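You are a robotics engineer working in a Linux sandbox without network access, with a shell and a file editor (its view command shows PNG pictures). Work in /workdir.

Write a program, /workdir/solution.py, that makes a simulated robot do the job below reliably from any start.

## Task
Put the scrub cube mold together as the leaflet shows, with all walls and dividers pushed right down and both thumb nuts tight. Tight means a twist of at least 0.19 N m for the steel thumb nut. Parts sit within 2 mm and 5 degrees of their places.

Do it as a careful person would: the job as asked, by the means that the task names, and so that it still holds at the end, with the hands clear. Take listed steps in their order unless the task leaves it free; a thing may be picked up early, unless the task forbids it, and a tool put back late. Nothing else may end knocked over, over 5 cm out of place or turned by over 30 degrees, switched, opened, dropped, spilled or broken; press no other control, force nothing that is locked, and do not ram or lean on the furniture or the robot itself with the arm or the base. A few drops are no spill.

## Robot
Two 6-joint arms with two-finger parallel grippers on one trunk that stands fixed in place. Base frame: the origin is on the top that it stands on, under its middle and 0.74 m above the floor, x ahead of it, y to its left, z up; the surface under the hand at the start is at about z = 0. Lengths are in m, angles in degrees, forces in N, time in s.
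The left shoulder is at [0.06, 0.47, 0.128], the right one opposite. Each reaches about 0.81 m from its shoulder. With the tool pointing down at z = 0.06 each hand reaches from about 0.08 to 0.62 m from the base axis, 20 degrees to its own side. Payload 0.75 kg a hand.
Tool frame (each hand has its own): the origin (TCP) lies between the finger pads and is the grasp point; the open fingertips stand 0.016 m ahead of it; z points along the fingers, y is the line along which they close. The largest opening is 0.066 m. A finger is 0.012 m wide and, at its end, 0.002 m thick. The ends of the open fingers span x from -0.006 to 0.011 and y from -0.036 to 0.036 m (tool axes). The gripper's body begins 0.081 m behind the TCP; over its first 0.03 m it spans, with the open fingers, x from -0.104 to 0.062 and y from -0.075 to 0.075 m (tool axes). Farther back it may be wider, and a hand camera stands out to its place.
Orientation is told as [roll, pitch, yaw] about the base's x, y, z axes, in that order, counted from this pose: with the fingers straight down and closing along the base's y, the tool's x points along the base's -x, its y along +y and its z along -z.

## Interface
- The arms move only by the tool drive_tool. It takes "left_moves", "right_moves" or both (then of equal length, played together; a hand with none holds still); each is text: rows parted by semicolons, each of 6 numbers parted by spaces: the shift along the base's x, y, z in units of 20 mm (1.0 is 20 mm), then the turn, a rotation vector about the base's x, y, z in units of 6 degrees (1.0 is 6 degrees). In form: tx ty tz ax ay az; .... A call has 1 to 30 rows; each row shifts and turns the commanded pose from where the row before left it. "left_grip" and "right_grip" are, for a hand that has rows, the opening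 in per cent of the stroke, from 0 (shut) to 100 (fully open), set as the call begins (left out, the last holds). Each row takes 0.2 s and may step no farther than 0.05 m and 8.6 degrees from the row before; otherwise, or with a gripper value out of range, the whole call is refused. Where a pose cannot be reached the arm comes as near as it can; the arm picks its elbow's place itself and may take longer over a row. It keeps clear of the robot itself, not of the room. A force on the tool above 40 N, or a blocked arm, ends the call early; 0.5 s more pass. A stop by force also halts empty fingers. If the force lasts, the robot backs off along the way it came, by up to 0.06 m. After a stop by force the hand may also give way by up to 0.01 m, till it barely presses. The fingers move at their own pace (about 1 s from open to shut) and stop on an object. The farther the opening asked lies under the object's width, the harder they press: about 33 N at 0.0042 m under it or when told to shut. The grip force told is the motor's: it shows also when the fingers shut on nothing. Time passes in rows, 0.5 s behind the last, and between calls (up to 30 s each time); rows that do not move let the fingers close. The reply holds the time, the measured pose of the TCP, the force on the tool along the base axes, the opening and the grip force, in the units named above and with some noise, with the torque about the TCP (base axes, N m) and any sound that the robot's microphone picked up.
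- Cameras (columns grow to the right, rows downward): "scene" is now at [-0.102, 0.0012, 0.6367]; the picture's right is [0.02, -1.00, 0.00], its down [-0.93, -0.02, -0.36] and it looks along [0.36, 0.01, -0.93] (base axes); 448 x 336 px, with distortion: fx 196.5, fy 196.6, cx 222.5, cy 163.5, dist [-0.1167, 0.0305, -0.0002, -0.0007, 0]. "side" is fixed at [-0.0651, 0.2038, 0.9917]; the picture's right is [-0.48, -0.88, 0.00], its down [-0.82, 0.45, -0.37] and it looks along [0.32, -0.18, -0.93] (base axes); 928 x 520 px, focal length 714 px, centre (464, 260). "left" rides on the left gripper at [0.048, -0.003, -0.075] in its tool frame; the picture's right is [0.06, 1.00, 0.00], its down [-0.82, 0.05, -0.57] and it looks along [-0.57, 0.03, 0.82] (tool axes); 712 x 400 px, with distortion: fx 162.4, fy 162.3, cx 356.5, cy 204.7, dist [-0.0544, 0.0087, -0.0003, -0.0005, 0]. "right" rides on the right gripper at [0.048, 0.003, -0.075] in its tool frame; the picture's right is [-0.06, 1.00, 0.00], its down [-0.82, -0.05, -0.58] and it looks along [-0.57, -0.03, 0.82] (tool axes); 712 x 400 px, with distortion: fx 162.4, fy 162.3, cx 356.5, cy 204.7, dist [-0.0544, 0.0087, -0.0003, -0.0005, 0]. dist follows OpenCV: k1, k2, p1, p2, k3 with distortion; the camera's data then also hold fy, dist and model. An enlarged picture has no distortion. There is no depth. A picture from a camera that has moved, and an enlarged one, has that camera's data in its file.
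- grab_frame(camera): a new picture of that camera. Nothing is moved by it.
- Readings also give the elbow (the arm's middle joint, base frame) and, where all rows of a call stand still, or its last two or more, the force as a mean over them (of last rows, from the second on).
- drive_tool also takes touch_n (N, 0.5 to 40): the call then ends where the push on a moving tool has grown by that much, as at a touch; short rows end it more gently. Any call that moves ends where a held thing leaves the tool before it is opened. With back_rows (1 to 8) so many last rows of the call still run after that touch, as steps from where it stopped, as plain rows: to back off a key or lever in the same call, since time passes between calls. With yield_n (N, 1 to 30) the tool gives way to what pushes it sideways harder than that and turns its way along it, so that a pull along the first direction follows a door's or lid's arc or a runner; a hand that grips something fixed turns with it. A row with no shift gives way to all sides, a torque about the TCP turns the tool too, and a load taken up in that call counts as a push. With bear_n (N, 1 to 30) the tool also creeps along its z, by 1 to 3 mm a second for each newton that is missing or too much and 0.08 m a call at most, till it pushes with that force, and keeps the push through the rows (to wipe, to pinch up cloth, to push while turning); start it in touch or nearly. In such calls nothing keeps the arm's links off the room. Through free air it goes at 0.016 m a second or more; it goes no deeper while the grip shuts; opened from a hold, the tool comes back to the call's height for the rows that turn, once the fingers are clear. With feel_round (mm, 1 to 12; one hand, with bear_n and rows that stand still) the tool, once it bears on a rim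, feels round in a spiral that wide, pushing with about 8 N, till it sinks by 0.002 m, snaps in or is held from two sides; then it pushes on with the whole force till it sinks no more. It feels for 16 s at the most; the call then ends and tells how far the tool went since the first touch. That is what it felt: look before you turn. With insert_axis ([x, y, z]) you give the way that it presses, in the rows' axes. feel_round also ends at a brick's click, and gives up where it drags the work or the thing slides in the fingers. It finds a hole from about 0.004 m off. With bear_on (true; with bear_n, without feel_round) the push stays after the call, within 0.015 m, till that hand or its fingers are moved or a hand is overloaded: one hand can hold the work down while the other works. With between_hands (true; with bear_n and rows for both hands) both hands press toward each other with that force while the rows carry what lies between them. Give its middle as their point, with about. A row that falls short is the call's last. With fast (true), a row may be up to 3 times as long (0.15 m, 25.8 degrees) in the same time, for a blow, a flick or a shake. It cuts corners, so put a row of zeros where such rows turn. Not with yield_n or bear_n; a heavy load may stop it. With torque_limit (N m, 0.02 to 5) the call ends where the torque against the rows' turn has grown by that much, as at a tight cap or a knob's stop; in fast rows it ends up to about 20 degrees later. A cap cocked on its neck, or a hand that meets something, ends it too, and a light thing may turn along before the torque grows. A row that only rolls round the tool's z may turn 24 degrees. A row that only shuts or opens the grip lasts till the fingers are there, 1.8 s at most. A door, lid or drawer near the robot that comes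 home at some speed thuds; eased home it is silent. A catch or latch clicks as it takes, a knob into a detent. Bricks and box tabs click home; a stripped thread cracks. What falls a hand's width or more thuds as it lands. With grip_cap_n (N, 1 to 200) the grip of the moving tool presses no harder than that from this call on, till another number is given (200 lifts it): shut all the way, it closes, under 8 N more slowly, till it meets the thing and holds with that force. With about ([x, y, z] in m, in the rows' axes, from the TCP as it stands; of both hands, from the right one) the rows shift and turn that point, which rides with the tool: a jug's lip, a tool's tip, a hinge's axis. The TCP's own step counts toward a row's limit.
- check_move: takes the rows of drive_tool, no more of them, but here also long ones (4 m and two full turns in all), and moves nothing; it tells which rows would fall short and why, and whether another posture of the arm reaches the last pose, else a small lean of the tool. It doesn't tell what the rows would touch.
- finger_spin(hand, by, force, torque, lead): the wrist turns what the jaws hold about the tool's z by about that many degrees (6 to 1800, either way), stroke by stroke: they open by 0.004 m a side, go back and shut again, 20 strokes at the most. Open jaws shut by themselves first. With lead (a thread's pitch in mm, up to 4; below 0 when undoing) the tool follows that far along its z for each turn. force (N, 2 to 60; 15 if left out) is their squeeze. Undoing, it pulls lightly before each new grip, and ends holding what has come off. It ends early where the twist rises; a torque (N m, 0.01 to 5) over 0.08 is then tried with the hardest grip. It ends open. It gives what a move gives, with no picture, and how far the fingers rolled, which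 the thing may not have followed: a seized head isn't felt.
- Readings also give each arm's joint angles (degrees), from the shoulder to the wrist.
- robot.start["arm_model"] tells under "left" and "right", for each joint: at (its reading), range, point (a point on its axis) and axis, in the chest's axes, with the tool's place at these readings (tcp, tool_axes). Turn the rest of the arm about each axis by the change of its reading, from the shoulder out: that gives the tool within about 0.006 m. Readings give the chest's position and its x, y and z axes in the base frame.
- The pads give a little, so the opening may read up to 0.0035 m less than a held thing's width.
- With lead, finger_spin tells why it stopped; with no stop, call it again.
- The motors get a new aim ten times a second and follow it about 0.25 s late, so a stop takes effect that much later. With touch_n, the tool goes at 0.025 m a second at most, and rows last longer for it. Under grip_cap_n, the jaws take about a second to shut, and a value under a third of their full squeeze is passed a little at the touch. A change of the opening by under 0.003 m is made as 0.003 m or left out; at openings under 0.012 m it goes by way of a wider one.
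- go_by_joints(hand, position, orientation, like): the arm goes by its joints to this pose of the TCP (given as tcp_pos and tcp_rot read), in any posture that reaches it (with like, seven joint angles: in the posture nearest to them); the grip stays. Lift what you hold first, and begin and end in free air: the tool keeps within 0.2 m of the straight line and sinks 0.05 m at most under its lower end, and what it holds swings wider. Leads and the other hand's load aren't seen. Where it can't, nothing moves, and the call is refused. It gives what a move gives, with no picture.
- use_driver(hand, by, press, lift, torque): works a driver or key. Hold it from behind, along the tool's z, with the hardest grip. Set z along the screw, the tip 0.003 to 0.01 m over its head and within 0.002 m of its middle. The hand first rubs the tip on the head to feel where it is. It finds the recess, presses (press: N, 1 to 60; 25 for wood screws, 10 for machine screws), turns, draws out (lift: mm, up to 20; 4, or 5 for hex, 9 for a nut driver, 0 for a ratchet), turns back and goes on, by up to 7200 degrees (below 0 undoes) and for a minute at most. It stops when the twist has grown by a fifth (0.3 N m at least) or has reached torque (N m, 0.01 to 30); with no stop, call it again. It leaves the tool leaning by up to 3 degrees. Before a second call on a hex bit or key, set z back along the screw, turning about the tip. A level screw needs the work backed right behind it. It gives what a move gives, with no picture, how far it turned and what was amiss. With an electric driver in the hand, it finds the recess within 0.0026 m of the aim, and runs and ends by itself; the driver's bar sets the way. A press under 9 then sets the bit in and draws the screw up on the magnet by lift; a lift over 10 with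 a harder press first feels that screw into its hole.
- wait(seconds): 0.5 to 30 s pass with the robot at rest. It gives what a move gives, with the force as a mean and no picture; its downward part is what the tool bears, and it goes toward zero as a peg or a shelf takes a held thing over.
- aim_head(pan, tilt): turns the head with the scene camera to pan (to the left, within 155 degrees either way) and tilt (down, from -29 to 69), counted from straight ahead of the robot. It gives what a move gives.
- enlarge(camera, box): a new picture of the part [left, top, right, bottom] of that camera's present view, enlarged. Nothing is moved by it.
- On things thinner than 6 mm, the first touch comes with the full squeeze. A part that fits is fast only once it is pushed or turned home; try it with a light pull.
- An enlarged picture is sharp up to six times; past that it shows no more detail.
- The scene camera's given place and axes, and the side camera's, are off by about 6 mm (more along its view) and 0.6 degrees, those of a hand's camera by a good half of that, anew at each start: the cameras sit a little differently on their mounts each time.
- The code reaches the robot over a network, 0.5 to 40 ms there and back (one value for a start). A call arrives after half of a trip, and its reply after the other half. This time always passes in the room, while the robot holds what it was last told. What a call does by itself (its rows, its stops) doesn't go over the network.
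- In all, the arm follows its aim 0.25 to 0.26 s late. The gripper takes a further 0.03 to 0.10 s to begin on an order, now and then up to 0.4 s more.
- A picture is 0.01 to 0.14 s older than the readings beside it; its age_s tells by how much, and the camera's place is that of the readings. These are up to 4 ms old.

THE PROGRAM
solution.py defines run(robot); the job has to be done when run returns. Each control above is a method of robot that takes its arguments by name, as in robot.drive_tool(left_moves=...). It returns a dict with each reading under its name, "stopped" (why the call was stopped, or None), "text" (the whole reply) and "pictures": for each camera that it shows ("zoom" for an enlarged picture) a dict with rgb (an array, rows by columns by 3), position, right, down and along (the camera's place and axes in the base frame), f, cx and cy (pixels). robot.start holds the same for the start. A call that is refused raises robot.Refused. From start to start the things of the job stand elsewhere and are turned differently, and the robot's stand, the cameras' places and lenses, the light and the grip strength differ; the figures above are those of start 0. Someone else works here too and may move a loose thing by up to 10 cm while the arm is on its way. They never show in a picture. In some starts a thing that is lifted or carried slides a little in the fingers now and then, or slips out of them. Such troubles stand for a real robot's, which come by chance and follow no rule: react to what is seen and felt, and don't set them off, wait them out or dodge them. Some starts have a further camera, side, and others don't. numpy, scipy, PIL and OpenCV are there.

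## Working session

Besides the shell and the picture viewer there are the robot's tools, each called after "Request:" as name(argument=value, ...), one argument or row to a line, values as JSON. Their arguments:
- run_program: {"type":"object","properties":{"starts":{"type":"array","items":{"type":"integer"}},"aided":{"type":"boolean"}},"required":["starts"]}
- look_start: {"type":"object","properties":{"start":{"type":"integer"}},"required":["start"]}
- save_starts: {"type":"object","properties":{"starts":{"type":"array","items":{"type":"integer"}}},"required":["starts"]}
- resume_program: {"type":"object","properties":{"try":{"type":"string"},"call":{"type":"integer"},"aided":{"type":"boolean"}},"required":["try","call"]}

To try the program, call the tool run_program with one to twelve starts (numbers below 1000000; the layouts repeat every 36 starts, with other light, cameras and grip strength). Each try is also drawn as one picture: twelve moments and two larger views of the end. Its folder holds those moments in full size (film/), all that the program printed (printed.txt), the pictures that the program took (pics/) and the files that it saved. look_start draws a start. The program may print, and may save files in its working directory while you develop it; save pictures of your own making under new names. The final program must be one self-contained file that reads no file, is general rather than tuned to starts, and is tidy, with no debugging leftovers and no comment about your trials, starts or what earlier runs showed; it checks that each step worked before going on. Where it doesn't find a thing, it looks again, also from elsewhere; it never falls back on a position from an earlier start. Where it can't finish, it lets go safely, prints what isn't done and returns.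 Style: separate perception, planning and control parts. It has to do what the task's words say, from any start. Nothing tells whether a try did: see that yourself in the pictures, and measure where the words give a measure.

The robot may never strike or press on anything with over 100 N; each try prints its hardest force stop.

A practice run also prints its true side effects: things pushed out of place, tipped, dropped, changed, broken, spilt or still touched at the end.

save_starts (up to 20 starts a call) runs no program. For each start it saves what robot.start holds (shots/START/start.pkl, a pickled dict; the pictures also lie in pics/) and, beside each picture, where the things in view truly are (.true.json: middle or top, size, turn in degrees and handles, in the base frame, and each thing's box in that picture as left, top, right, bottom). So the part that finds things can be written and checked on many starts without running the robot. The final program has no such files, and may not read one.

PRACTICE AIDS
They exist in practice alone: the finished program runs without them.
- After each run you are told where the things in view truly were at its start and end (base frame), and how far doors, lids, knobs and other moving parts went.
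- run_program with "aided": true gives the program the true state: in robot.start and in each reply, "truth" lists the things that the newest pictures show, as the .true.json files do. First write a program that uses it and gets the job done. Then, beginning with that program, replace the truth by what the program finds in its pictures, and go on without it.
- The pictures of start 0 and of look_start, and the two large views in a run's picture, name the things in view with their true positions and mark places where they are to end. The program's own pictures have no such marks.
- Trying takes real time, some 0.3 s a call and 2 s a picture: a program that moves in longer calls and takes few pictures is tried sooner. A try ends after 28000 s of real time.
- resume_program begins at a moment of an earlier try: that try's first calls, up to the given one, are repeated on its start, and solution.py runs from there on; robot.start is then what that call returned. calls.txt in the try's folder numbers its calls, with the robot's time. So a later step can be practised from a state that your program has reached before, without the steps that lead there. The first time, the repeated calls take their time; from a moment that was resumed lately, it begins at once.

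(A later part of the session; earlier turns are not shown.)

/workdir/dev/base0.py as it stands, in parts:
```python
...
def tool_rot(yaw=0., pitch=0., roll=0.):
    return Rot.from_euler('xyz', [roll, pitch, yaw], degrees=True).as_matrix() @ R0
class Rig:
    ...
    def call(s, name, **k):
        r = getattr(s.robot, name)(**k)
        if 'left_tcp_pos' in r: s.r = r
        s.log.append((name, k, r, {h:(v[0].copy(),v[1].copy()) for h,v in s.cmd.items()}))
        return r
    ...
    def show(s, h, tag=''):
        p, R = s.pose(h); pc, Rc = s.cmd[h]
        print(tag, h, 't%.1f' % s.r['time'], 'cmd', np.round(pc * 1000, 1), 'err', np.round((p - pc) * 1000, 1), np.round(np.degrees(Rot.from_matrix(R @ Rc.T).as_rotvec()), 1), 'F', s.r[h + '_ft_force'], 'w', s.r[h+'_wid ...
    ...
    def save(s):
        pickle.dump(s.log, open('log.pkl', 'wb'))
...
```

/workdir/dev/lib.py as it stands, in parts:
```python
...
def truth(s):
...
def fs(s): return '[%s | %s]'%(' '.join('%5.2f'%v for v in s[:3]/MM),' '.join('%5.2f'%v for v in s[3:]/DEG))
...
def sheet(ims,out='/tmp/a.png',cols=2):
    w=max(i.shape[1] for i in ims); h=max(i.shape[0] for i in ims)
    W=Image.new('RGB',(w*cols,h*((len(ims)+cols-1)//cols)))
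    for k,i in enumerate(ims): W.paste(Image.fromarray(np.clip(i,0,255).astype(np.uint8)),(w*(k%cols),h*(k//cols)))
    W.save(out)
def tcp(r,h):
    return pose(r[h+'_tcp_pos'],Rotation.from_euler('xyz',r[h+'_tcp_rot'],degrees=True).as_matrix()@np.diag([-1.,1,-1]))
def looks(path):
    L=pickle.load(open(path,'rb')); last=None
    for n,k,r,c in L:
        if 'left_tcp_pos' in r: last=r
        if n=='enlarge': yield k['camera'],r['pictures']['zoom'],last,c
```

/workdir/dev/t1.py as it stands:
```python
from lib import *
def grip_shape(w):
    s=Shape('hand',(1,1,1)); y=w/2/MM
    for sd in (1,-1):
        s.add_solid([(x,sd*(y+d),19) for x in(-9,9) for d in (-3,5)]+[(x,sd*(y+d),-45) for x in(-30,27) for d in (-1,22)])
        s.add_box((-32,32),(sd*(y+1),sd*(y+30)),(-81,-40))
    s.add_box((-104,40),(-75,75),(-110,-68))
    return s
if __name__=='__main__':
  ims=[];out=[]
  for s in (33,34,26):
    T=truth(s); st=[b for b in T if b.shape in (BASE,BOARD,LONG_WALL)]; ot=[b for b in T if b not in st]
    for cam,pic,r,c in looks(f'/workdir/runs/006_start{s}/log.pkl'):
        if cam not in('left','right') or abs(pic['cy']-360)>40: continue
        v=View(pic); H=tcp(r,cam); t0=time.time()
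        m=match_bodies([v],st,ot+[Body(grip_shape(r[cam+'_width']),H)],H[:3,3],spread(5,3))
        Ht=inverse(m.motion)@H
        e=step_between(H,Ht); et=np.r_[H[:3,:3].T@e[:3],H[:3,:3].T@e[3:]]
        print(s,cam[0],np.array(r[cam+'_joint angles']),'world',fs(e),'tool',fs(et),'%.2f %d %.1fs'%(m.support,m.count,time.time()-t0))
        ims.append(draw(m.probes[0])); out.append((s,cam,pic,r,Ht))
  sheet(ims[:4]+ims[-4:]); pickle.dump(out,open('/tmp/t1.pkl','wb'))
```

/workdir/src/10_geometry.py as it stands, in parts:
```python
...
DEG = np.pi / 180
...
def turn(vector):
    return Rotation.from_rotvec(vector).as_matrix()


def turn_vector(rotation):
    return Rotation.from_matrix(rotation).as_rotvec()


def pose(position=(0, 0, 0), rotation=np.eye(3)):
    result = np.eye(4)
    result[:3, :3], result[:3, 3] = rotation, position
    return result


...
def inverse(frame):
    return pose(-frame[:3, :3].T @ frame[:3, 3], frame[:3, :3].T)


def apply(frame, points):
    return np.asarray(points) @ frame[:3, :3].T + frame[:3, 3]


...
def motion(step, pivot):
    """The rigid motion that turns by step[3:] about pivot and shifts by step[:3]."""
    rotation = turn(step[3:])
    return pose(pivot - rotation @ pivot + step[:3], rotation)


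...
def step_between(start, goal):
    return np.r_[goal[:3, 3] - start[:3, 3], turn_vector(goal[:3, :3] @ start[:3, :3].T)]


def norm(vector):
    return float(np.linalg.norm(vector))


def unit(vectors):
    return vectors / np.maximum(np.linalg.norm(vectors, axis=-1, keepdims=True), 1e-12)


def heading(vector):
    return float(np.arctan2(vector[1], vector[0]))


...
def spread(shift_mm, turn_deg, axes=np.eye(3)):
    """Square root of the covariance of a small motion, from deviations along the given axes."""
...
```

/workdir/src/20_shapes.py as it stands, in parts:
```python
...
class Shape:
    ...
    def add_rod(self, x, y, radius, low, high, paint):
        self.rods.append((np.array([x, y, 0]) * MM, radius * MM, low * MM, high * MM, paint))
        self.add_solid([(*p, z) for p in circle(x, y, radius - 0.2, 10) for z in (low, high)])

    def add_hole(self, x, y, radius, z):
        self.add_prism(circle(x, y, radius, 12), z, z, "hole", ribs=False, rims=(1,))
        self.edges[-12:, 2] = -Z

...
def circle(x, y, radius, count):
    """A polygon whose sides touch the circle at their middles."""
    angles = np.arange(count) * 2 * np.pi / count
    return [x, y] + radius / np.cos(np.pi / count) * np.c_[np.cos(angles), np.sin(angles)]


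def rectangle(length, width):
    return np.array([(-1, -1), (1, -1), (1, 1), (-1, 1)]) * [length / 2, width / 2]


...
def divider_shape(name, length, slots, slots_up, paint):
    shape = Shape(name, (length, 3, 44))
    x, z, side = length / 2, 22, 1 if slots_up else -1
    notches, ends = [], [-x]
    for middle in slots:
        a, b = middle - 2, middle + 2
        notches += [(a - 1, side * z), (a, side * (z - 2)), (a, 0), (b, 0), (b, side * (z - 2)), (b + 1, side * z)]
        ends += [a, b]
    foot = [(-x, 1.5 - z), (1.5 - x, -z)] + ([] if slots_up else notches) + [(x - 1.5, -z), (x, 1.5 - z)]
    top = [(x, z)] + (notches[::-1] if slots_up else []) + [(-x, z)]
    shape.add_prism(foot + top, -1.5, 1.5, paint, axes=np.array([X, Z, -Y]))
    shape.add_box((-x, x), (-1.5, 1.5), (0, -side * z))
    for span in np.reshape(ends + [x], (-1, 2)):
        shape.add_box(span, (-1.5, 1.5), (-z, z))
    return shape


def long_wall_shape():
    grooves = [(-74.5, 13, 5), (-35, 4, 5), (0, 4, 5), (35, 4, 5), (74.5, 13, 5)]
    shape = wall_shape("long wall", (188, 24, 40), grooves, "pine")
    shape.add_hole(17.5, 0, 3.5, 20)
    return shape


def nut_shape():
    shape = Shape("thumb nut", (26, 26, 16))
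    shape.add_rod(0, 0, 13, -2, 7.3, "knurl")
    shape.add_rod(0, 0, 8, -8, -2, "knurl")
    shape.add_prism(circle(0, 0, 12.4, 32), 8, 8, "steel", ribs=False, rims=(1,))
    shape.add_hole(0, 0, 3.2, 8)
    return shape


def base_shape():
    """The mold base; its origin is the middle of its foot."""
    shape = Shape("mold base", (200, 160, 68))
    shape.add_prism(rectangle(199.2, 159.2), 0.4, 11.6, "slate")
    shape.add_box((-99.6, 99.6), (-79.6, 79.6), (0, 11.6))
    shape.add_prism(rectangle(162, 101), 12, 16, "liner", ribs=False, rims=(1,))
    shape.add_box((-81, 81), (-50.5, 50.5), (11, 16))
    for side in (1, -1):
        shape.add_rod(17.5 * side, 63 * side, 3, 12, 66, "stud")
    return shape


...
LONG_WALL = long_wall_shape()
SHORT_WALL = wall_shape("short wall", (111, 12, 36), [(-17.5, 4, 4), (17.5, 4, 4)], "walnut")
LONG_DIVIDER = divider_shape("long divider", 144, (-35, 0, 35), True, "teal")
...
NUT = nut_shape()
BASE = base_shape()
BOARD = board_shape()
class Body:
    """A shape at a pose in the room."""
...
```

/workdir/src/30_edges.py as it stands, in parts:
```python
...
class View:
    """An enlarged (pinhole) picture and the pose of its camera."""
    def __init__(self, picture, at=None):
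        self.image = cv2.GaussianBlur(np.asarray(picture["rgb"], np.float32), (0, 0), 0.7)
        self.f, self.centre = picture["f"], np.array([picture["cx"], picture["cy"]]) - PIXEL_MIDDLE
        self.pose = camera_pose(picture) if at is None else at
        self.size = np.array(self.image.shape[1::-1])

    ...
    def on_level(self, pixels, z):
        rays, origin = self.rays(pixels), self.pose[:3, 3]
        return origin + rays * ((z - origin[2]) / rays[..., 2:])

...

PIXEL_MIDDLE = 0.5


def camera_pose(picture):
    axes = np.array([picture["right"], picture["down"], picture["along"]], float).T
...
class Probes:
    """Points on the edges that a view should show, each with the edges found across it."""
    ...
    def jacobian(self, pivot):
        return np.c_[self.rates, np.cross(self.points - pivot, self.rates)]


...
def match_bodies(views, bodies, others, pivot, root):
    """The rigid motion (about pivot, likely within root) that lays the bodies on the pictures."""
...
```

View /tmp/a.png

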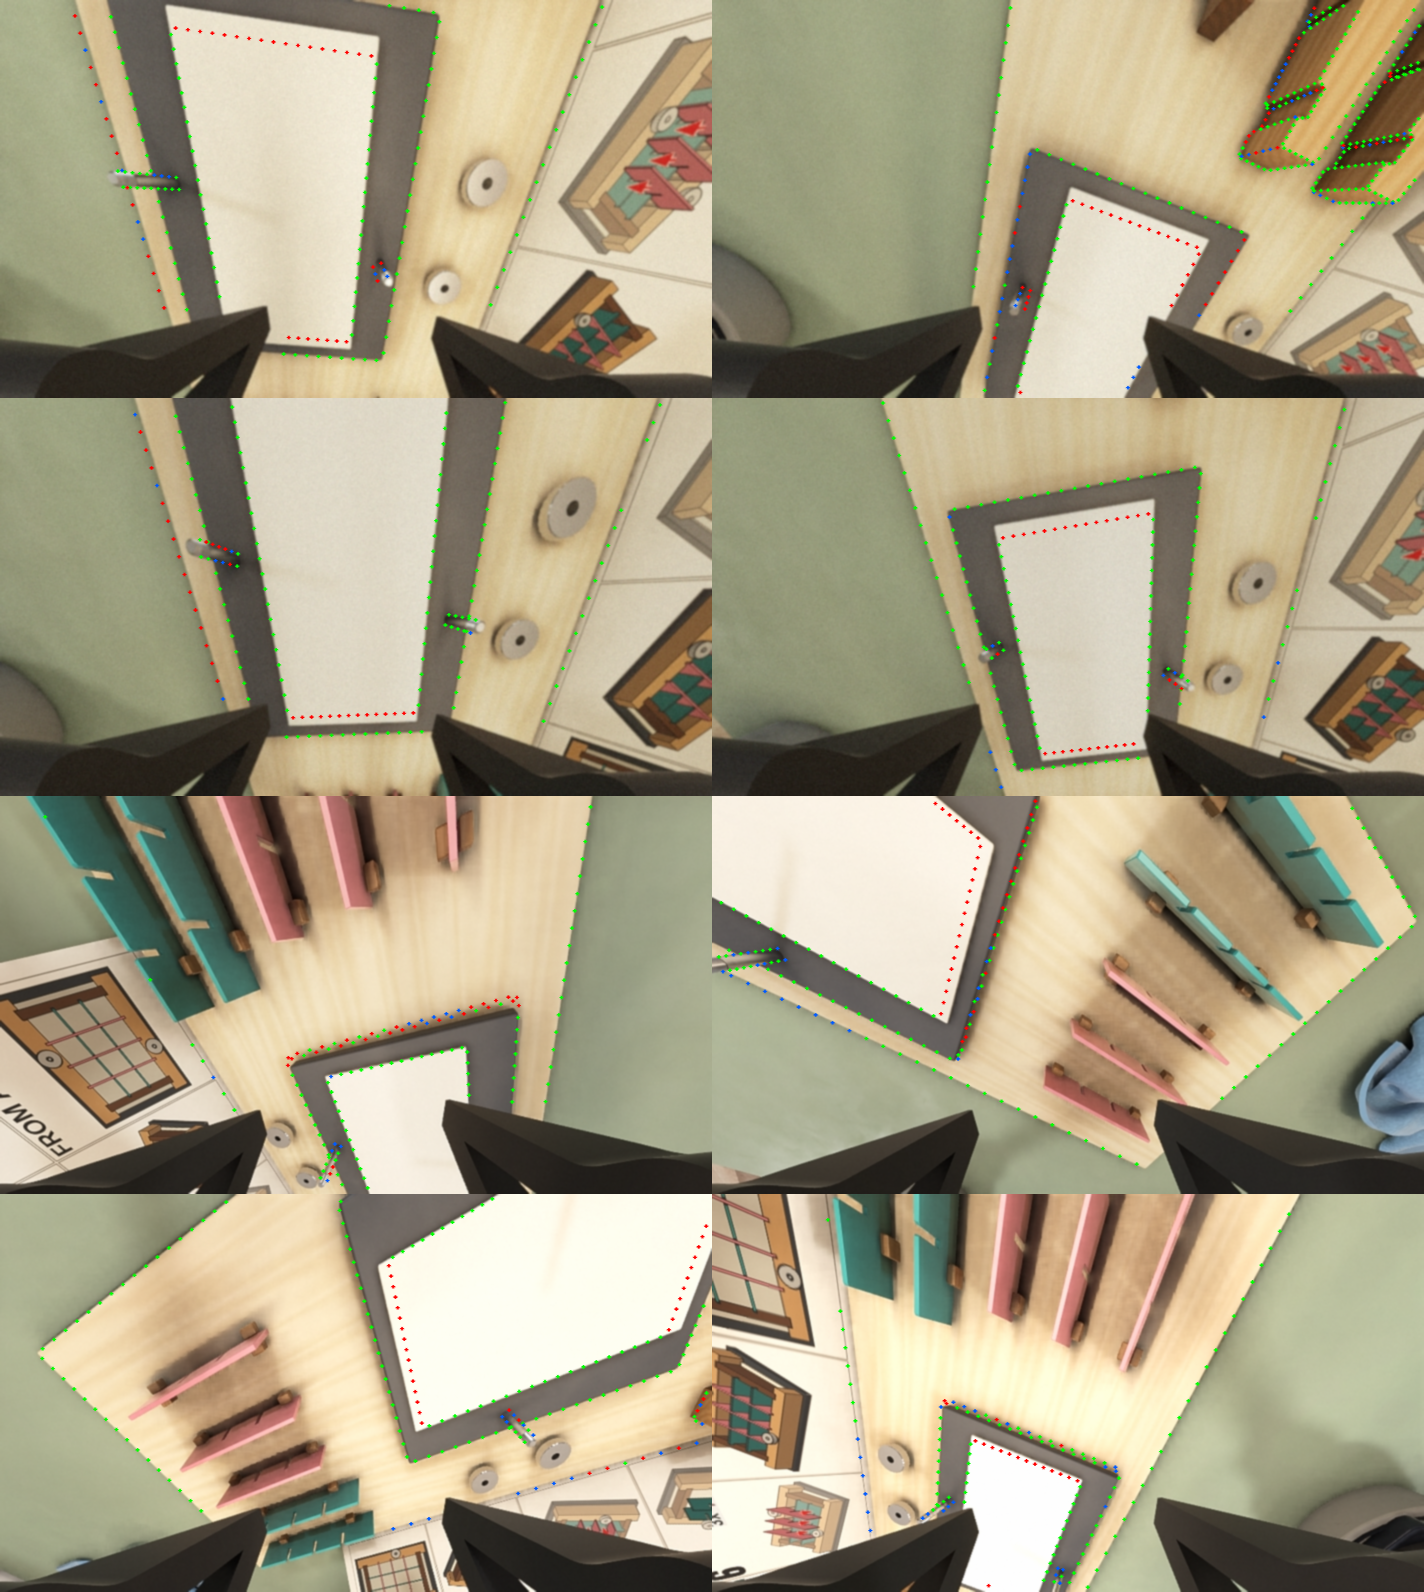

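```bash
cd /workdir/dev; sed -i 's/rectangle(162, 101)/rectangle(173, 101)/; s/shape.add_box((-81, 81)/shape.add_box((-86.5, 86.5)/' ../src/20_shapes.py
cat > ba.py <<'EOF'
from lib import *
from t1 import grip_shape
import scipy.sparse as sp, scipy.sparse.linalg as sl
keys={}; prior={}
def K(k,sig):
    if k not in keys: keys[k]=len(keys); prior[keys[k]]=sig
    return keys[k]
rows=[];cols=[];vals=[];O=[];W=[];n=0
for s,path in [(33,'006_start33'),(34,'006_start34'),(26,'006_start26'),(0,'005_start0'),(0,'004_start0')]:
    T=truth(s); st=[b for b in T if b.shape in (BASE,BOARD,LONG_WALL,NUT) or (b.shape is SHORT_WALL and b.tilt==0 and abs(heading(b.pose[:,0])+90*DEG)<.001)]; ot=[b for b in T if b not in st]
    for iv,(cam,pic,r,c) in enumerate(looks(f'/workdir/runs/{path}/log.pkl')):
        v=View(pic)
        if cam in('left','right'):
            H=tcp(r,cam); oo=ot+[Body(grip_shape(r[cam+'_width']),H)]; piv=H[:3,3]
            m=match_bodies([v],st,oo,piv,spread(5,3)); oo[-1].pose=inverse(m.motion)@H
        else:
            oo=ot; piv=v.on_level(v.size/2,0.02); m=match_bodies([v],st,oo,piv,spread(8,.6))
        v.pose=inverse(m.motion)@v.pose
        m=match_bodies([v],st,oo,piv,spread(1,.5)); v.pose=inverse(m.motion)@v.pose
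        if m.support<0.38 or m.count<60: print('skip',s,cam,iv,'%.2f'%m.support,end='; '); continue
        p=Probes(v,st,oo,5); J=p.jacobian(piv)
        for i in range(len(J)):
            e=[(K((path,iv,j),.01 if j<3 else .03),J[i,j]) for j in range(6)]
            e+=[(K(('int',s,cam,'f'),1e-2 if 'int' in sys.argv else 1e-7),(p.pixels[i]-v.centre)@p.normals[i])]+[(K(('int',s,cam,'c'+'xy'[j]),1e-2 if 'int' in sys.argv else 1e-7),p.normals[i,j]*v.f) for j in (0,1)]
            b=st[p.owners[i]]; q=apply(inverse(b.pose),p.points[i])/MM; rl=p.rates[i]@b.pose[:3,:3]; pn=PAINT_NAMES[p.paints[i]]
            if b.shape is not BASE: e+=[(K(('pos',s,p.owners[i],j),.001),rl[j]) for j in (0,1)]
            if pn in('stud','hole','steel','knurl'):
                c0=np.array([17.5,63])*np.sign(q[1]) if pn=='stud' else np.array([17.5 if b.shape is LONG_WALL else 0,0])
                e.append((K(('dim',b.shape.name,pn,'r',round(norm(q[:2]-c0)*2)/2),.002),unit(q[:2]-c0)@rl[:2]))
                if b.shape is not NUT: e+=[(K(('dim',b.shape.name,pn,'xy'[j],abs(c0[j])),.002),rl[j]*(np.sign(c0[j]) or 1)) for j in (0,1)]
                if pn=='steel': e.append((K(('dim',b.shape.name,pn,'z',8),.002),rl[2]))
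            else:
                for j in range(3):
                    vs=b.shape.edges[:,:2,j].ravel()/MM
                    if np.abs(vs-q[j]).min()<1e-6:
                        sym=j==0 or (j==1 and b.shape in (BASE,BOARD))
                        val=round(abs(q[j]) if sym else q[j],2)
                        tight=(pn=='pine' and (j,val) in((0,94),(2,20),(2,-20),(1,12))) or (pn=='walnut' and (j,val)==(1,6)) or pn=='maple'
                        e.append((K(('dim',b.shape.name,pn,'xyz'[j],val),.0001 if tight else .002),rl[j]*(np.sign(q[j]) if sym else 1)))
            for k,x in e: rows.append(n);cols.append(k);vals.append(x)
            n+=1
        O.append(p.offsets);W.append(p.weights)
O=np.concatenate(O);W=np.concatenate(W); sig=np.array([prior[i] for i in range(len(keys))])
A=sp.csr_matrix((vals,(rows,cols)))@sp.diags(sig); x=np.zeros(len(keys))
for bl in (2.5,2,1.5,1.2,1,.8,.7,.7,.7):
    sh=W*np.exp(-.5*((O-(A@x)[:,None])/bl)**2); sh/=sh.sum(1,keepdims=True)+.25
    N=(A.T@sp.diags(sh.sum(1)*2)@A).toarray()+np.eye(len(x)); x=np.linalg.solve(N,A.T@((sh*O).sum(1)*2))
print('\nrms',np.sqrt((sh*(O-(A@x)[:,None])**2).sum()/sh.sum())); sd=np.sqrt(np.diag(np.linalg.inv(N)))*sig; x*=sig
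last=None
for k in sorted([k for k in keys if k[0]=='dim']):
    if k[1:4]!=last: print('\n',k[1:4],end=' '); last=k[1:4]
    print('%g->%.2f(%.2f)'%(k[4],k[4]+x[keys[k]]/MM,sd[keys[k]]/MM),end=' ')
print()
if 'int' in sys.argv:
  for k in [k for k in keys if k[0]=='int']: print(k[1:],'%.1f(%.1f)'%(x[keys[k]]*1e3,sd[keys[k]]*1e3),end='\n' if k[3]=='cy' else ' ')
EOF
python3 ba.py int
```

```text
skip 33 left 1 0.38; skip 33 left 3 0.36; skip 33 left 5 0.35; skip 33 left 6 0.38; skip 33 left 21 0.69; skip 34 left 21 0.70; skip 34 right 41 0.37; skip 26 left 1 0.52; skip 0 right 18 0.01; skip 0 right 19 0.59; skip 0 right 2 0.65; skip 0 right 3 0.03; 
rms 0.3583303850535947

 ('long wall', 'hole', 'r') 3.5->2.68(0.04) 
 ('long wall', 'hole', 'x') 17.5->17.68(0.06) 
 ('long wall', 'hole', 'y') 0->2.90(0.12) 
 ('long wall', 'pine', 'x') 2->1.89(0.01) 33->33.10(0.02) 37->36.91(0.03) 68->68.16(0.04) 81->80.90(0.05) 94->93.86(0.05) 
 ('long wall', 'pine', 'y') -12->-11.75(0.10) -7->-6.78(0.10) 12->11.99(0.10) 
 ('long wall', 'pine', 'z') -20->-19.86(0.05) 20->19.75(0.05) 
 ('mold base', 'liner', 'x') 86.5->88.14(0.04) 
 ('mold base', 'liner', 'y') 50.5->50.76(0.03) 
 ('mold base', 'liner', 'z') 16->19.34(0.06) 
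 ('mold base', 'slate', 'x') 99.6->100.00(0.05) 
 ('mold base', 'slate', 'y') 79.6->79.99(0.04) 
 ('mold base', 'slate', 'z') 0.4->2.43(0.09) 11.6->14.55(0.05) 
 ('mold base', 'stud', 'r') 3->2.88(0.01) 
 ('mold base', 'stud', 'x') 17.5->17.51(0.02) 
 ('mold base', 'stud', 'y') 63->66.06(0.04) 
 ('parts board', 'maple', 'x') 339.7->339.72(0.09) 
 ('parts board', 'maple', 'y') 134.7->134.68(0.06) 
 ('parts board', 'maple', 'z') -0.3->-0.42(0.06) 
 ('short wall', 'walnut', 'x') 15.5->15.62(0.02) 19.5->19.53(0.02) 55.5->55.50(0.04) 
 ('short wall', 'walnut', 'y') -6->-5.69(0.10) -2->-1.76(0.10) 6->5.99(0.10) 
 ('short wall', 'walnut', 'z') -18->-17.98(0.08) 18->17.95(0.07) 
 ('thumb nut', 'hole', 'r') 3->2.85(0.01) 
 ('thumb nut', 'knurl', 'r') 8->7.31(0.13) 13->12.45(0.05) 
 ('thumb nut', 'steel', 'r') 12.5->12.34(0.01) 
 ('thumb nut', 'steel', 'z') 8->8.05(0.03) 
(33, 'scene', 'f') -2.4(7.8) (33, 'scene', 'cx') -3.5(5.2) (33, 'scene', 'cy') -0.3(6.6)
(33, 'left', 'f') 0.6(1.1) (33, 'left', 'cx') 1.0(0.5) (33, 'left', 'cy') 1.9(0.9)
(33, 'right', 'f') 0.5(1.6) (33, 'right', 'cx') 2.4(0.7) (33, 'right', 'cy') 3.4(1.5)
(33, 'side', 'f') -0.0(5.8) (33, 'side', 'cx') -3.2(5.3) (33, 'side', 'cy') -2.3(5.3)
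(34, 'scene', 'f') 0.0(7.8) (34, 'scene', 'cx') -2.9(5.8) (34, 'scene', 'cy') 1.5(6.7)
(34, 'left', 'f') 0.3(1.1) (34, 'left', 'cx') 0.8(0.5) (34, 'left', 'cy') 1.9(0.9)
(34, 'right', 'f') 1.5(1.4) (34, 'right', 'cx') 2.1(0.6) (34, 'right', 'cy') 3.5(1.3)
(34, 'side', 'f') -4.2(6.2) (34, 'side', 'cx') 8.0(5.7) (34, 'side', 'cy') -6.8(5.9)
(26, 'scene', 'f') 0.2(7.7) (26, 'scene', 'cx') -2.8(5.0) (26, 'scene', 'cy') 1.8(6.4)
(26, 'left', 'f') -0.5(1.1) (26, 'left', 'cx') 0.6(0.6) (26, 'left', 'cy') 1.1(1.0)
(26, 'right', 'f') 0.2(1.7) (26, 'right', 'cx') 1.6(0.8) (26, 'right', 'cy') 0.6(1.6)
(0, 'side', 'f') 4.2(2.9) (0, 'side', 'cx') 1.8(1.4) (0, 'side', 'cy') 0.3(1.5)
(0, 'left', 'f') -0.5(1.6) (0, 'left', 'cx') 0.6(0.7) (0, 'left', 'cy') 0.1(1.5)
(0, 'right', 'f') 2.6(3.4) (0, 'right', 'cx') 1.9(1.6) (0, 'right', 'cy') 4.1(2.5)
```

```bash
cd /workdir/dev; python3 - <<'EOF'
p='/workdir/src/20_shapes.py'; s=open(p).read()
s=s.replace('rectangle(199.2, 159.2), 0.4, 11.6','rectangle(199.6, 159.6), 2, 14.6').replace('(-99.6, 99.6), (-79.6, 79.6), (0, 11.6)','(-99.8, 99.8), (-79.8, 79.8), (2, 14.6)')
s=s.replace('rectangle(173, 101), 12, 16','rectangle(176, 101.4), 15, 19').replace('(-86.5, 86.5), (-50.5, 50.5), (11, 16)','(-88, 88), (-50.7, 50.7), (14, 19)')
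s=s.replace('63 * side, 3, 12, 66','66 * side, 2.9, 15, 66.5').replace('add_hole(17.5, 0,','add_hole(17.5, 3,').replace('0, 0, 3.2, 8','0, 0, 3, 8')
open(p,'w').write(s)
p='/workdir/src/30_edges.py'; s=open(p).read()
s=s.replace(' - PIXEL_MIDDLE','').replace('PIXEL_MIDDLE = 0.5\n\n\n','')
open(p,'w').write(s)
EOF
sed -i 's/np.array(\[17.5,63\])/np.array([17.5,66])/; s/np.array(\[17.5 if b.shape is LONG_WALL else 0,0\])/np.array([17.5,3.])*(b.shape is LONG_WALL)/' ba.py; python3 ba.py
```

```text
skip 33 left 21 0.68; skip 34 left 21 0.73; skip 26 left 1 0.59; skip 0 right 18 0.01; skip 0 right 19 0.60; skip 0 right 2 0.65; skip 0 right 3 0.02; 
rms 0.3493062300518662

 ('long wall', 'hole', 'r') 3.5->3.46(0.02) 
 ('long wall', 'hole', 'x') 17.5->17.53(0.03) 
 ('long wall', 'hole', 'y') 3->3.16(0.10) 
 ('long wall', 'pine', 'x') 2->1.90(0.01) 33->33.11(0.02) 37->36.92(0.02) 68->68.18(0.04) 81->80.92(0.04) 94->93.88(0.04) 
 ('long wall', 'pine', 'y') -12->-11.75(0.10) -7->-6.78(0.10) 12->11.99(0.10) 
 ('long wall', 'pine', 'z') -20->-19.76(0.05) 20->19.88(0.04) 
 ('mold base', 'liner', 'x') 88->88.16(0.04) 
 ('mold base', 'liner', 'y') 50.7->50.79(0.02) 
 ('mold base', 'liner', 'z') 19->19.52(0.05) 
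 ('mold base', 'slate', 'x') 99.8->99.92(0.04) 
 ('mold base', 'slate', 'y') 79.8->79.90(0.04) 
 ('mold base', 'slate', 'z') 2->2.30(0.08) 14.6->15.05(0.04) 
 ('mold base', 'stud', 'r') 3->3.05(0.01) 
 ('mold base', 'stud', 'x') 17.5->17.51(0.02) 
 ('mold base', 'stud', 'y') 66->66.05(0.04) 
 ('parts board', 'maple', 'x') 339.7->339.72(0.09) 
 ('parts board', 'maple', 'y') 134.7->134.73(0.05) 
 ('parts board', 'maple', 'z') -0.3->-0.33(0.05) 
 ('short wall', 'walnut', 'x') 15.5->15.62(0.02) 19.5->19.53(0.02) 55.5->55.49(0.03) 
 ('short wall', 'walnut', 'y') -6->-5.69(0.10) -2->-1.76(0.10) 6->5.99(0.10) 
 ('short wall', 'walnut', 'z') -18->-17.82(0.07) 18->18.12(0.06) 
 ('thumb nut', 'hole', 'r') 3->3.06(0.01) 
 ('thumb nut', 'knurl', 'r') 8->7.54(0.09) 13->12.60(0.04) 
 ('thumb nut', 'steel', 'r') 12.5->12.34(0.01) 
 ('thumb nut', 'steel', 'z') 8->8.04(0.03) 
```

```bash
cd /workdir/dev; python3 - <<'EOF'
p='/workdir/src/20_shapes.py'; s=open(p).read()
s=s.replace('rectangle(199.6, 159.6), 2, 14.6','rectangle(199.8, 159.8), 2.3, 15.05').replace('(-99.8, 99.8), (-79.8, 79.8), (2, 14.6)','(-99.9, 99.9), (-79.9, 79.9), (2.3, 15)')
s=s.replace('rectangle(176, 101.4), 15, 19','rectangle(176.3, 101.55), 15.5, 19.5').replace('(-88, 88), (-50.7, 50.7), (14, 19)','(-88, 88), (-50.7, 50.7), (14, 19.3)')
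s=s.replace('66 * side, 2.9, 15, 66.5','66 * side, 3, 15.5, 66.5')
s=s.replace('[(-74.5, 13, 5), (-35, 4, 5), (0, 4, 5), (35, 4, 5), (74.5, 13, 5)]','[(-74.5, 12.8, 5), (-35, 3.8, 5), (0, 3.8, 5), (35, 3.8, 5), (74.5, 12.8, 5)]').replace('(188, 24, 40)','(187.8, 23.9, 39.9)').replace('add_hole(17.5, 3, 3.5, 20)','add_hole(17.5, 3, 3.5, 19.95)')
s=s.replace('(111, 12, 36), [(-17.5, 4, 4), (17.5, 4, 4)]','(111, 11.8, 35.9), [(-17.5, 3.9, 3.9), (17.5, 3.9, 3.9)]')
s=s.replace('add_rod(0, 0, 13,','add_rod(0, 0, 12.7,').replace('add_rod(0, 0, 8,','add_rod(0, 0, 7.5,').replace('12.4, 32','12.35, 32').replace('middle - 2, middle + 2','middle - 1.9, middle + 1.9')
open(p,'w').write(s)
EOF
python3 t1.py > /tmp/o.txt; awk '{print $(NF-2)}' /tmp/o.txt | sort -n | sed -n '1p;10p;42p;84p' | tr '\n' ' '
cat > kin.py <<'EOF'
from lib import *
class Kin:
    def __init__(s,model,chest):
        k=[0,1,3,4,5,6]; s.at=np.radians(model['at'])[k]; s.pt=np.array(model['point'])[k]+chest; s.ax=unit(np.array(model['axis'])[k])
        s.T=pose(np.array(model['tcp'])+chest,turn(turn_vector(np.array(model['tool_axes']).T)))
    def fk(s,q):
        M=np.eye(4); P=[];A=[]
        for i in range(6):
            P.append(apply(M,s.pt[i]));A.append(M[:3,:3]@s.ax[i]); M=M@motion(np.r_[0,0,0,s.ax[i]*(q[i]-s.at[i])],s.pt[i])
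        T=M@s.T; P=np.array(P);A=np.array(A)
        return T,np.c_[np.cross(A,T[:3,3]-P),A].T
    def ik(s,T,q):
        for i in range(20):
            F,J=s.fk(q); q=q+np.linalg.solve(J,step_between(F,T))
        return q
def kin(s,h):
    d=pickle.load(open(f'/workdir/shots/{s}/start.pkl','rb')); return Kin(d['arm_model'][h],np.array([0,0,0.128]))
def Q(r,h): return np.radians(r[h+'_joint angles'])[[0,1,3,4,5,6]]
if __name__=='__main__':
  out=pickle.load(open('/tmp/t1.pkl','rb'))
  for s in (33,34,26):
    for h in('left','right'):
        k=kin(s,h); A=[];b=[];fe=[]
        for s_,cam,pic,r,Ht in out:
            if (s_,cam)!=(s,h): continue
            H=tcp(r,h); F,J=k.fk(Q(r,h)); fe.append(step_between(F,H))
            R=H[:3,:3]; B=np.zeros((6,6)); B[:3,:3]=R;B[3:,3:]=R
            A.append(np.c_[J*3*DEG,B@spread(3,.4),spread(5,2)]); b.append(step_between(H,Ht))
        A=np.array(A);b=np.array(b); w=1/np.r_[[1*MM]*3,[.2*DEG]*3]
        print(s,h,'fk err',fs(np.abs(fe).max(0)),'mean',fs(b.mean(0)),'sd',fs(b.std(0)))
        for n in (12,18):
            M=(A[:,:,:n]*w[:,None]).reshape(-1,n); x=np.linalg.solve(M.T@M+np.eye(n),M.T@(b*w).ravel()); res=b-A[:,:,:n]@x
            print('   joints',x[:6]*3,'tool',x[6:9]*3,x[9:12]*.4,'world',x[12:15]*5,x[15:]*2,'res',fs(res.std(0)))
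        if s==33: 
            for a,rr in zip(A,b-A[:,:,6:]@x[6:]): print('        dq',np.linalg.solve(a[:,:6],rr)*3)
EOF
python3 kin.py
```

```text
0.57 0.59 0.63 0.68 33 left fk err [ 0.50  0.41  0.73 |  0.13  0.10  0.10] mean [ 4.85  0.37  6.34 |  2.12 -2.47  1.10] sd [ 1.82  2.04  0.93 |  0.35  0.41  0.51]
   joints [ 0.88  0.83 -0.9  -3.21  0.54  2.2 ] tool [ 2.14  1.62 -8.17] [ 0.05  0.32 -0.04] world [] [] res [ 0.39  0.40  0.79 |  0.08  0.08  0.03]
   joints [ 0.9   0.03  0.07 -3.3   0.41  2.24] tool [ 2.06  1.55 -4.37] [ 0.04  0.31 -0.04] world [ 1.83 -3.46  2.24] [-0.06  0.08 -0.01] res [ 0.34  0.32  0.24 |  0.08  0.08  0.03]
        dq [ 0.87  0.03  0.02 -3.29  0.45  2.2 ]
        dq [ 1.05  0.21 -0.11 -3.5   0.53  2.46]
        dq [ 0.93  0.04 -0.   -3.35  0.49  2.31]
        dq [ 0.9   0.02  0.03 -3.32  0.47  2.25]
        dq [ 0.99 -0.03  0.23 -3.4   0.22  2.25]
        dq [ 0.86  0.05  0.03 -3.26  0.42  2.18]
        dq [ 0.73  0.21 -0.23 -3.15  0.61  2.04]
        dq [ 0.89 -0.09  0.21 -3.29  0.32  2.2 ]
        dq [ 0.87  0.1  -0.05 -3.24  0.47  2.29]
        dq [ 0.78 -0.04  0.08 -3.12  0.43  2.07]
        dq [ 1.02  0.01  0.1  -3.47  0.48  2.44]
        dq [ 0.95 -0.03  0.17 -3.32  0.35  2.3 ]
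        dq [ 0.91  0.07 -0.   -3.31  0.42  2.23]
        dq [ 0.77 -0.1   0.32 -3.15  0.23  2.04]
33 right fk err [ 0.72  0.45  0.74 |  0.12  0.09  0.13] mean [ 0.79 -3.53  4.77 |  0.58  3.03 -4.63] sd [ 0.76  0.92  0.92 |  0.38  0.35  0.31]
   joints [-1.37 -0.17 -0.21  2.98  1.11  3.44] tool [-0.85 -0.23 -2.13] [-0.08 -0.01  0.06] world [] [] res [ 0.22  0.53  0.19 |  0.19  0.08  0.05]
   joints [-1.1  -0.17 -0.15  2.7   0.96  3.89] tool [-0.86 -0.28 -1.65] [-0.05  0.01  0.07] world [ 1.29 -0.93  0.79] [0.04 0.31 0.21] res [ 0.22  0.50  0.18 |  0.18  0.07  0.03]
        dq [-1.1  -0.27  0.01  2.77  0.82  3.91]
        dq [-1.12 -0.15 -0.2   2.73  1.09  3.86]
        dq [-1.07 -0.59  0.72  2.66  0.45  3.9 ]
        dq [-1.13 -0.32  0.12  2.78  0.74  3.9 ]
        dq [-1.14 -0.18 -0.16  2.79  0.97  3.85]
        dq [-1.12 -0.51  0.44  2.75  0.61  3.88]
        dq [-0.99  0.8  -1.78  2.51  2.18  4.03]
        dq [-1.03 -0.44  0.28  2.6   0.68  3.98]
        dq [-1.13 -0.02 -0.43  2.79  1.12  3.82]
        dq [-1.18 -0.32  0.06  2.82  0.86  3.73]
        dq [-1.07  0.02 -0.48  2.69  1.21  3.85]
        dq [-1.14 -0.11 -0.23  2.72  0.98  3.78]
        dq [-1.05 -0.56  0.57  2.63  0.48  4.01]
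        dq [-1.08 -0.33  0.11  2.67  0.83  3.94]
34 left fk err [ 0.52  0.59  0.54 |  0.09  0.11  0.09] mean [-1.26  1.94  5.41 | -1.82  2.67 -0.63] sd [ 1.71  1.22  0.80 |  0.18  0.28  0.38]
   joints [-1.3  -0.93  0.57  3.27 -0.14 -2.29] tool [ 0.69  2.09 -1.55] [-0.17 -0.06  0.04] world [] [] res [ 0.41  0.20  0.47 |  0.05  0.09  0.04]
   joints [-0.98 -0.42  0.23  2.99 -0.01 -1.65] tool [ 0.72  2.05 -2.18] [-0.15 -0.08  0.03] world [0.88 1.88 1.53] [-0.38  0.12 -0.31] res [ 0.24  0.18  0.29 |  0.04  0.05  0.02]
34 right fk err [ 0.51  0.37  0.76 |  0.12  0.11  0.11] mean [-0.01 -1.92  2.24 |  0.17  0.83 -1.13] sd [ 1.15  1.23  0.58 |  0.17  0.28  0.11]
   joints [-0.45 -0.29  0.43  0.83  0.02  0.71] tool [-0.3   1.68 -1.81] [ 0.06 -0.12  0.02] world [] [] res [ 0.69  0.36  0.27 |  0.14  0.26  0.04]
   joints [-0.23 -0.7   0.62  0.86 -0.28  0.72] tool [-0.18  1.66 -0.35] [ 0.07 -0.13  0.02] world [ 1.9  -0.87 -1.28] [-0.51  0.14 -0.22] res [ 0.67  0.34  0.29 |  0.14  0.25  0.04]
26 left fk err [ 0.48  0.30  0.50 |  0.12  0.12  0.10] mean [-3.00  1.22  4.54 | -2.19  1.56  2.52] sd [ 2.13  2.71  0.59 |  0.32  0.21  0.26]
   joints [-0.86 -0.85  0.81  2.49 -0.74  1.25] tool [ 2.79 -2.21 -2.5 ] [-0.01 -0.32 -0.02] world [] [] res [ 0.31  0.26  0.47 |  0.06  0.07  0.03]
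   joints [-0.78 -0.27  0.4   2.39 -0.68  1.42] tool [ 2.77 -2.2  -2.62] [-0.   -0.32 -0.03] world [-0.8   1.74  2.05] [-0.25 -0.07 -0.08] res [ 0.24  0.22  0.16 |  0.05  0.06  0.03]
26 right fk err [ 0.48  0.35  0.65 |  0.11  0.10  0.07] mean [-2.08  6.39  1.04 |  1.40 -2.27  0.05] sd [ 2.17  2.01  1.03 |  0.83  0.70  0.33]
   joints [ 1.08 -0.69  0.5  -1.71 -1.85  0.83] tool [-1.41  0.27  2.77] [-0.1  -0.56  0.03] world [] [] res [ 1.91  1.43  0.54 |  0.65  0.65  0.16]
   joints [ 1.44 -0.65  0.47 -2.42 -1.88 -1.5 ] tool [-1.43  0.15  2.67] [-0.2  -0.61 -0.01] world [ 0.54 -0.53  0.13] [ 0.28  0.61 -2.68] res [ 1.87  1.40  0.53 |  0.61  0.63  0.13]
```

```bash
cd /workdir/dev; python3 -c "import matplotlib; print(matplotlib.__version__)"; cat > plot.py <<'EOF'
import numpy as np, cv2
COL=[(200,0,0),(0,150,0),(0,0,220),(200,120,0),(150,0,180),(0,160,160),(90,90,90)]
def plot(series,title='',W=700,H=230,x=None,dots=True):
    im=np.full((H,W,3),255,np.uint8); lo=min(np.nanmin(s) for s in series); hi=max(np.nanmax(s) for s in series)+1e-9
    xs=[np.arange(len(s)) if x is None else np.asarray(x) for s in series]; x0=min(v.min() for v in xs); x1=max(v.max() for v in xs)
    Yp=lambda v:int(H-18-(v-lo)/(hi-lo)*(H-36)); Xp=lambda v:int(45+(v-x0)/(x1-x0)*(W-55))
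    def ticks(a,b):
        st=10**np.floor(np.log10((b-a)/3)); st*=5 if (b-a)/st>20 else 2 if (b-a)/st>9 else 1
        return np.arange(np.ceil(a/st),b/st)*st
    for t in ticks(lo,hi): cv2.line(im,(45,Yp(t)),(W,Yp(t)),(225,225,225)); cv2.putText(im,'%g'%round(t,4),(0,Yp(t)+4),0,.38,(0,0,0),1,16)
    for t in ticks(x0,x1): cv2.line(im,(Xp(t),15),(Xp(t),H-15),(225,225,225)); cv2.putText(im,'%g'%round(t,4),(Xp(t)-6,H-3),0,.38,(0,0,0),1,16)
    for s,xx,c in zip(series,xs,COL*5):
        P=[(Xp(a),Yp(b)) for a,b in zip(xx,s) if np.isfinite(b)]
        cv2.polylines(im,[np.array(P)],False,c,1,16)
        if dots:
            for p in P: cv2.circle(im,p,2,c,-1)
    cv2.putText(im,title,(50,12),0,.45,(0,0,0),1,16); return im
EOF
cat > t2.py <<'EOF'
from kin import *
from plot import plot
L=pickle.load(open('/workdir/runs/004_start0/log.pkl','rb')); k=kin(0,'left'); C=[];M=[]
for n,a,r,c in L:
    if n=='drive_tool' and 'left_moves' in a:
        q=k.ik(tcp(r,'left'),Q(r,'left')); C.append(k.ik(pose(*c['left']),q)); M.append(q)
C=np.degrees(C[1:]);M=np.degrees(M[1:])
sheet([plot([C[:,j]-C[0,j],M[:,j]-C[0,j],C[:,j]-M[:,j]],f'joint {j}: cmd red, meas green, lag blue') for j in range(6)])
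EOF
python3 t2.py
```

```text
Traceback (most recent call last):
  File "<string>", line 1, in <module>
    import matplotlib; print(matplotlib.__version__)
    ^^^^^^^^^^^^^^^^^
ModuleNotFoundError: No module named 'matplotlib'
```

View /tmp/a.png

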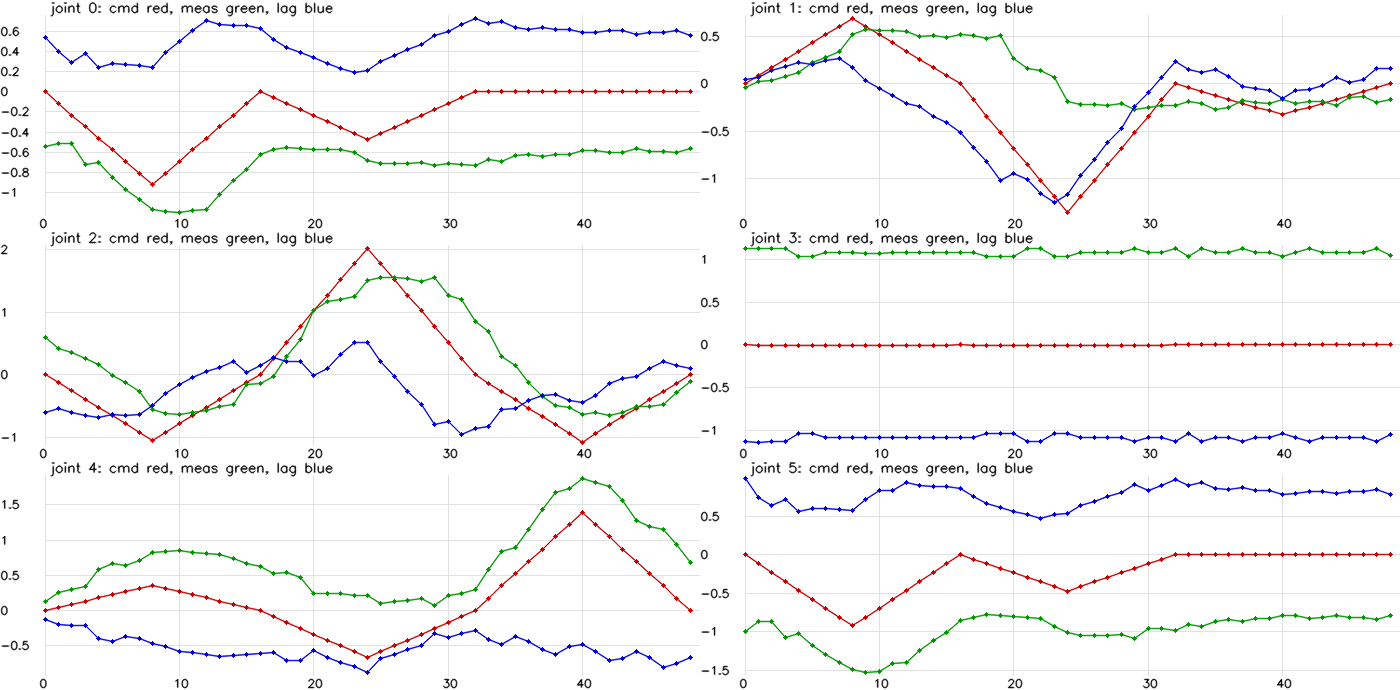

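```bash
cd /workdir/dev && sed -n '/^class Kin/,/^def kin/p' kin.py | head -n -1 > kin0.py && cat > e4.py <<'EOF'
def Q(r,h): return np.radians(r[h+'_joint angles'])[[0,1,3,4,5,6]]
def run(robot):
    g = Rig(robot); h='left'; k=Kin(robot.start['arm_model'][h],np.array([0,0,.128]))
    print(robot.check_move(left_moves='0 0 0 0 0 0'))
    print(robot.check_move(left_moves='-8 12 -12 0 0 0'))
    p=[0.257,0.075,0.11]
    r=g.call('go_by_joints',hand=h,position=p,orientation=[0,0,-90]); g.cmd[h]=(np.array(p),tool_rot(-90)); g.show(h); print(r['text'][:200])
    q0=k.ik(pose(*g.cmd[h]),Q(r,h))
    def go(dqs):
        rows=[]
        for dq in dqs:
            T=k.fk(q0+np.radians(dq))[0]; s=step_between(pose(*g.cmd[h]),T); g.cmd[h]=(T[:3,3],T[:3,:3])
            rows.append(' '.join('%.5f'%v for v in np.r_[s[:3]/.02,s[3:]/6/DEG]))
        g.call('drive_tool',left_moves=';'.join(rows))
    amp=np.array([.5,1.1,1.0,.6,.5,.6])
    for a in np.r_[np.linspace(0,1,16),[1]*4,np.linspace(1,-1,31),[-1]*4,np.linspace(-1,1,31)]: go([amp*a])
    for rep in range(6):
        go([amp*2*(-1)**rep])
        go([np.array([.35,.9,.75,.3,.2,.35])*(-1)**i*(1-i/28)**.7 for i in range(24)]+[amp*0] if rep<4 else [np.array([.35,.9,.75,.3,.2,.35])*(-1)**(i//2)*(1-i//2/16)**.7 for i in range(28)]+[amp*0]); g.show(h,'dither')
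    g.save()
EOF
cat ../src/10_geometry.py base0.py kin0.py e4.py > ../solution.py
```

```text
(no output)
```

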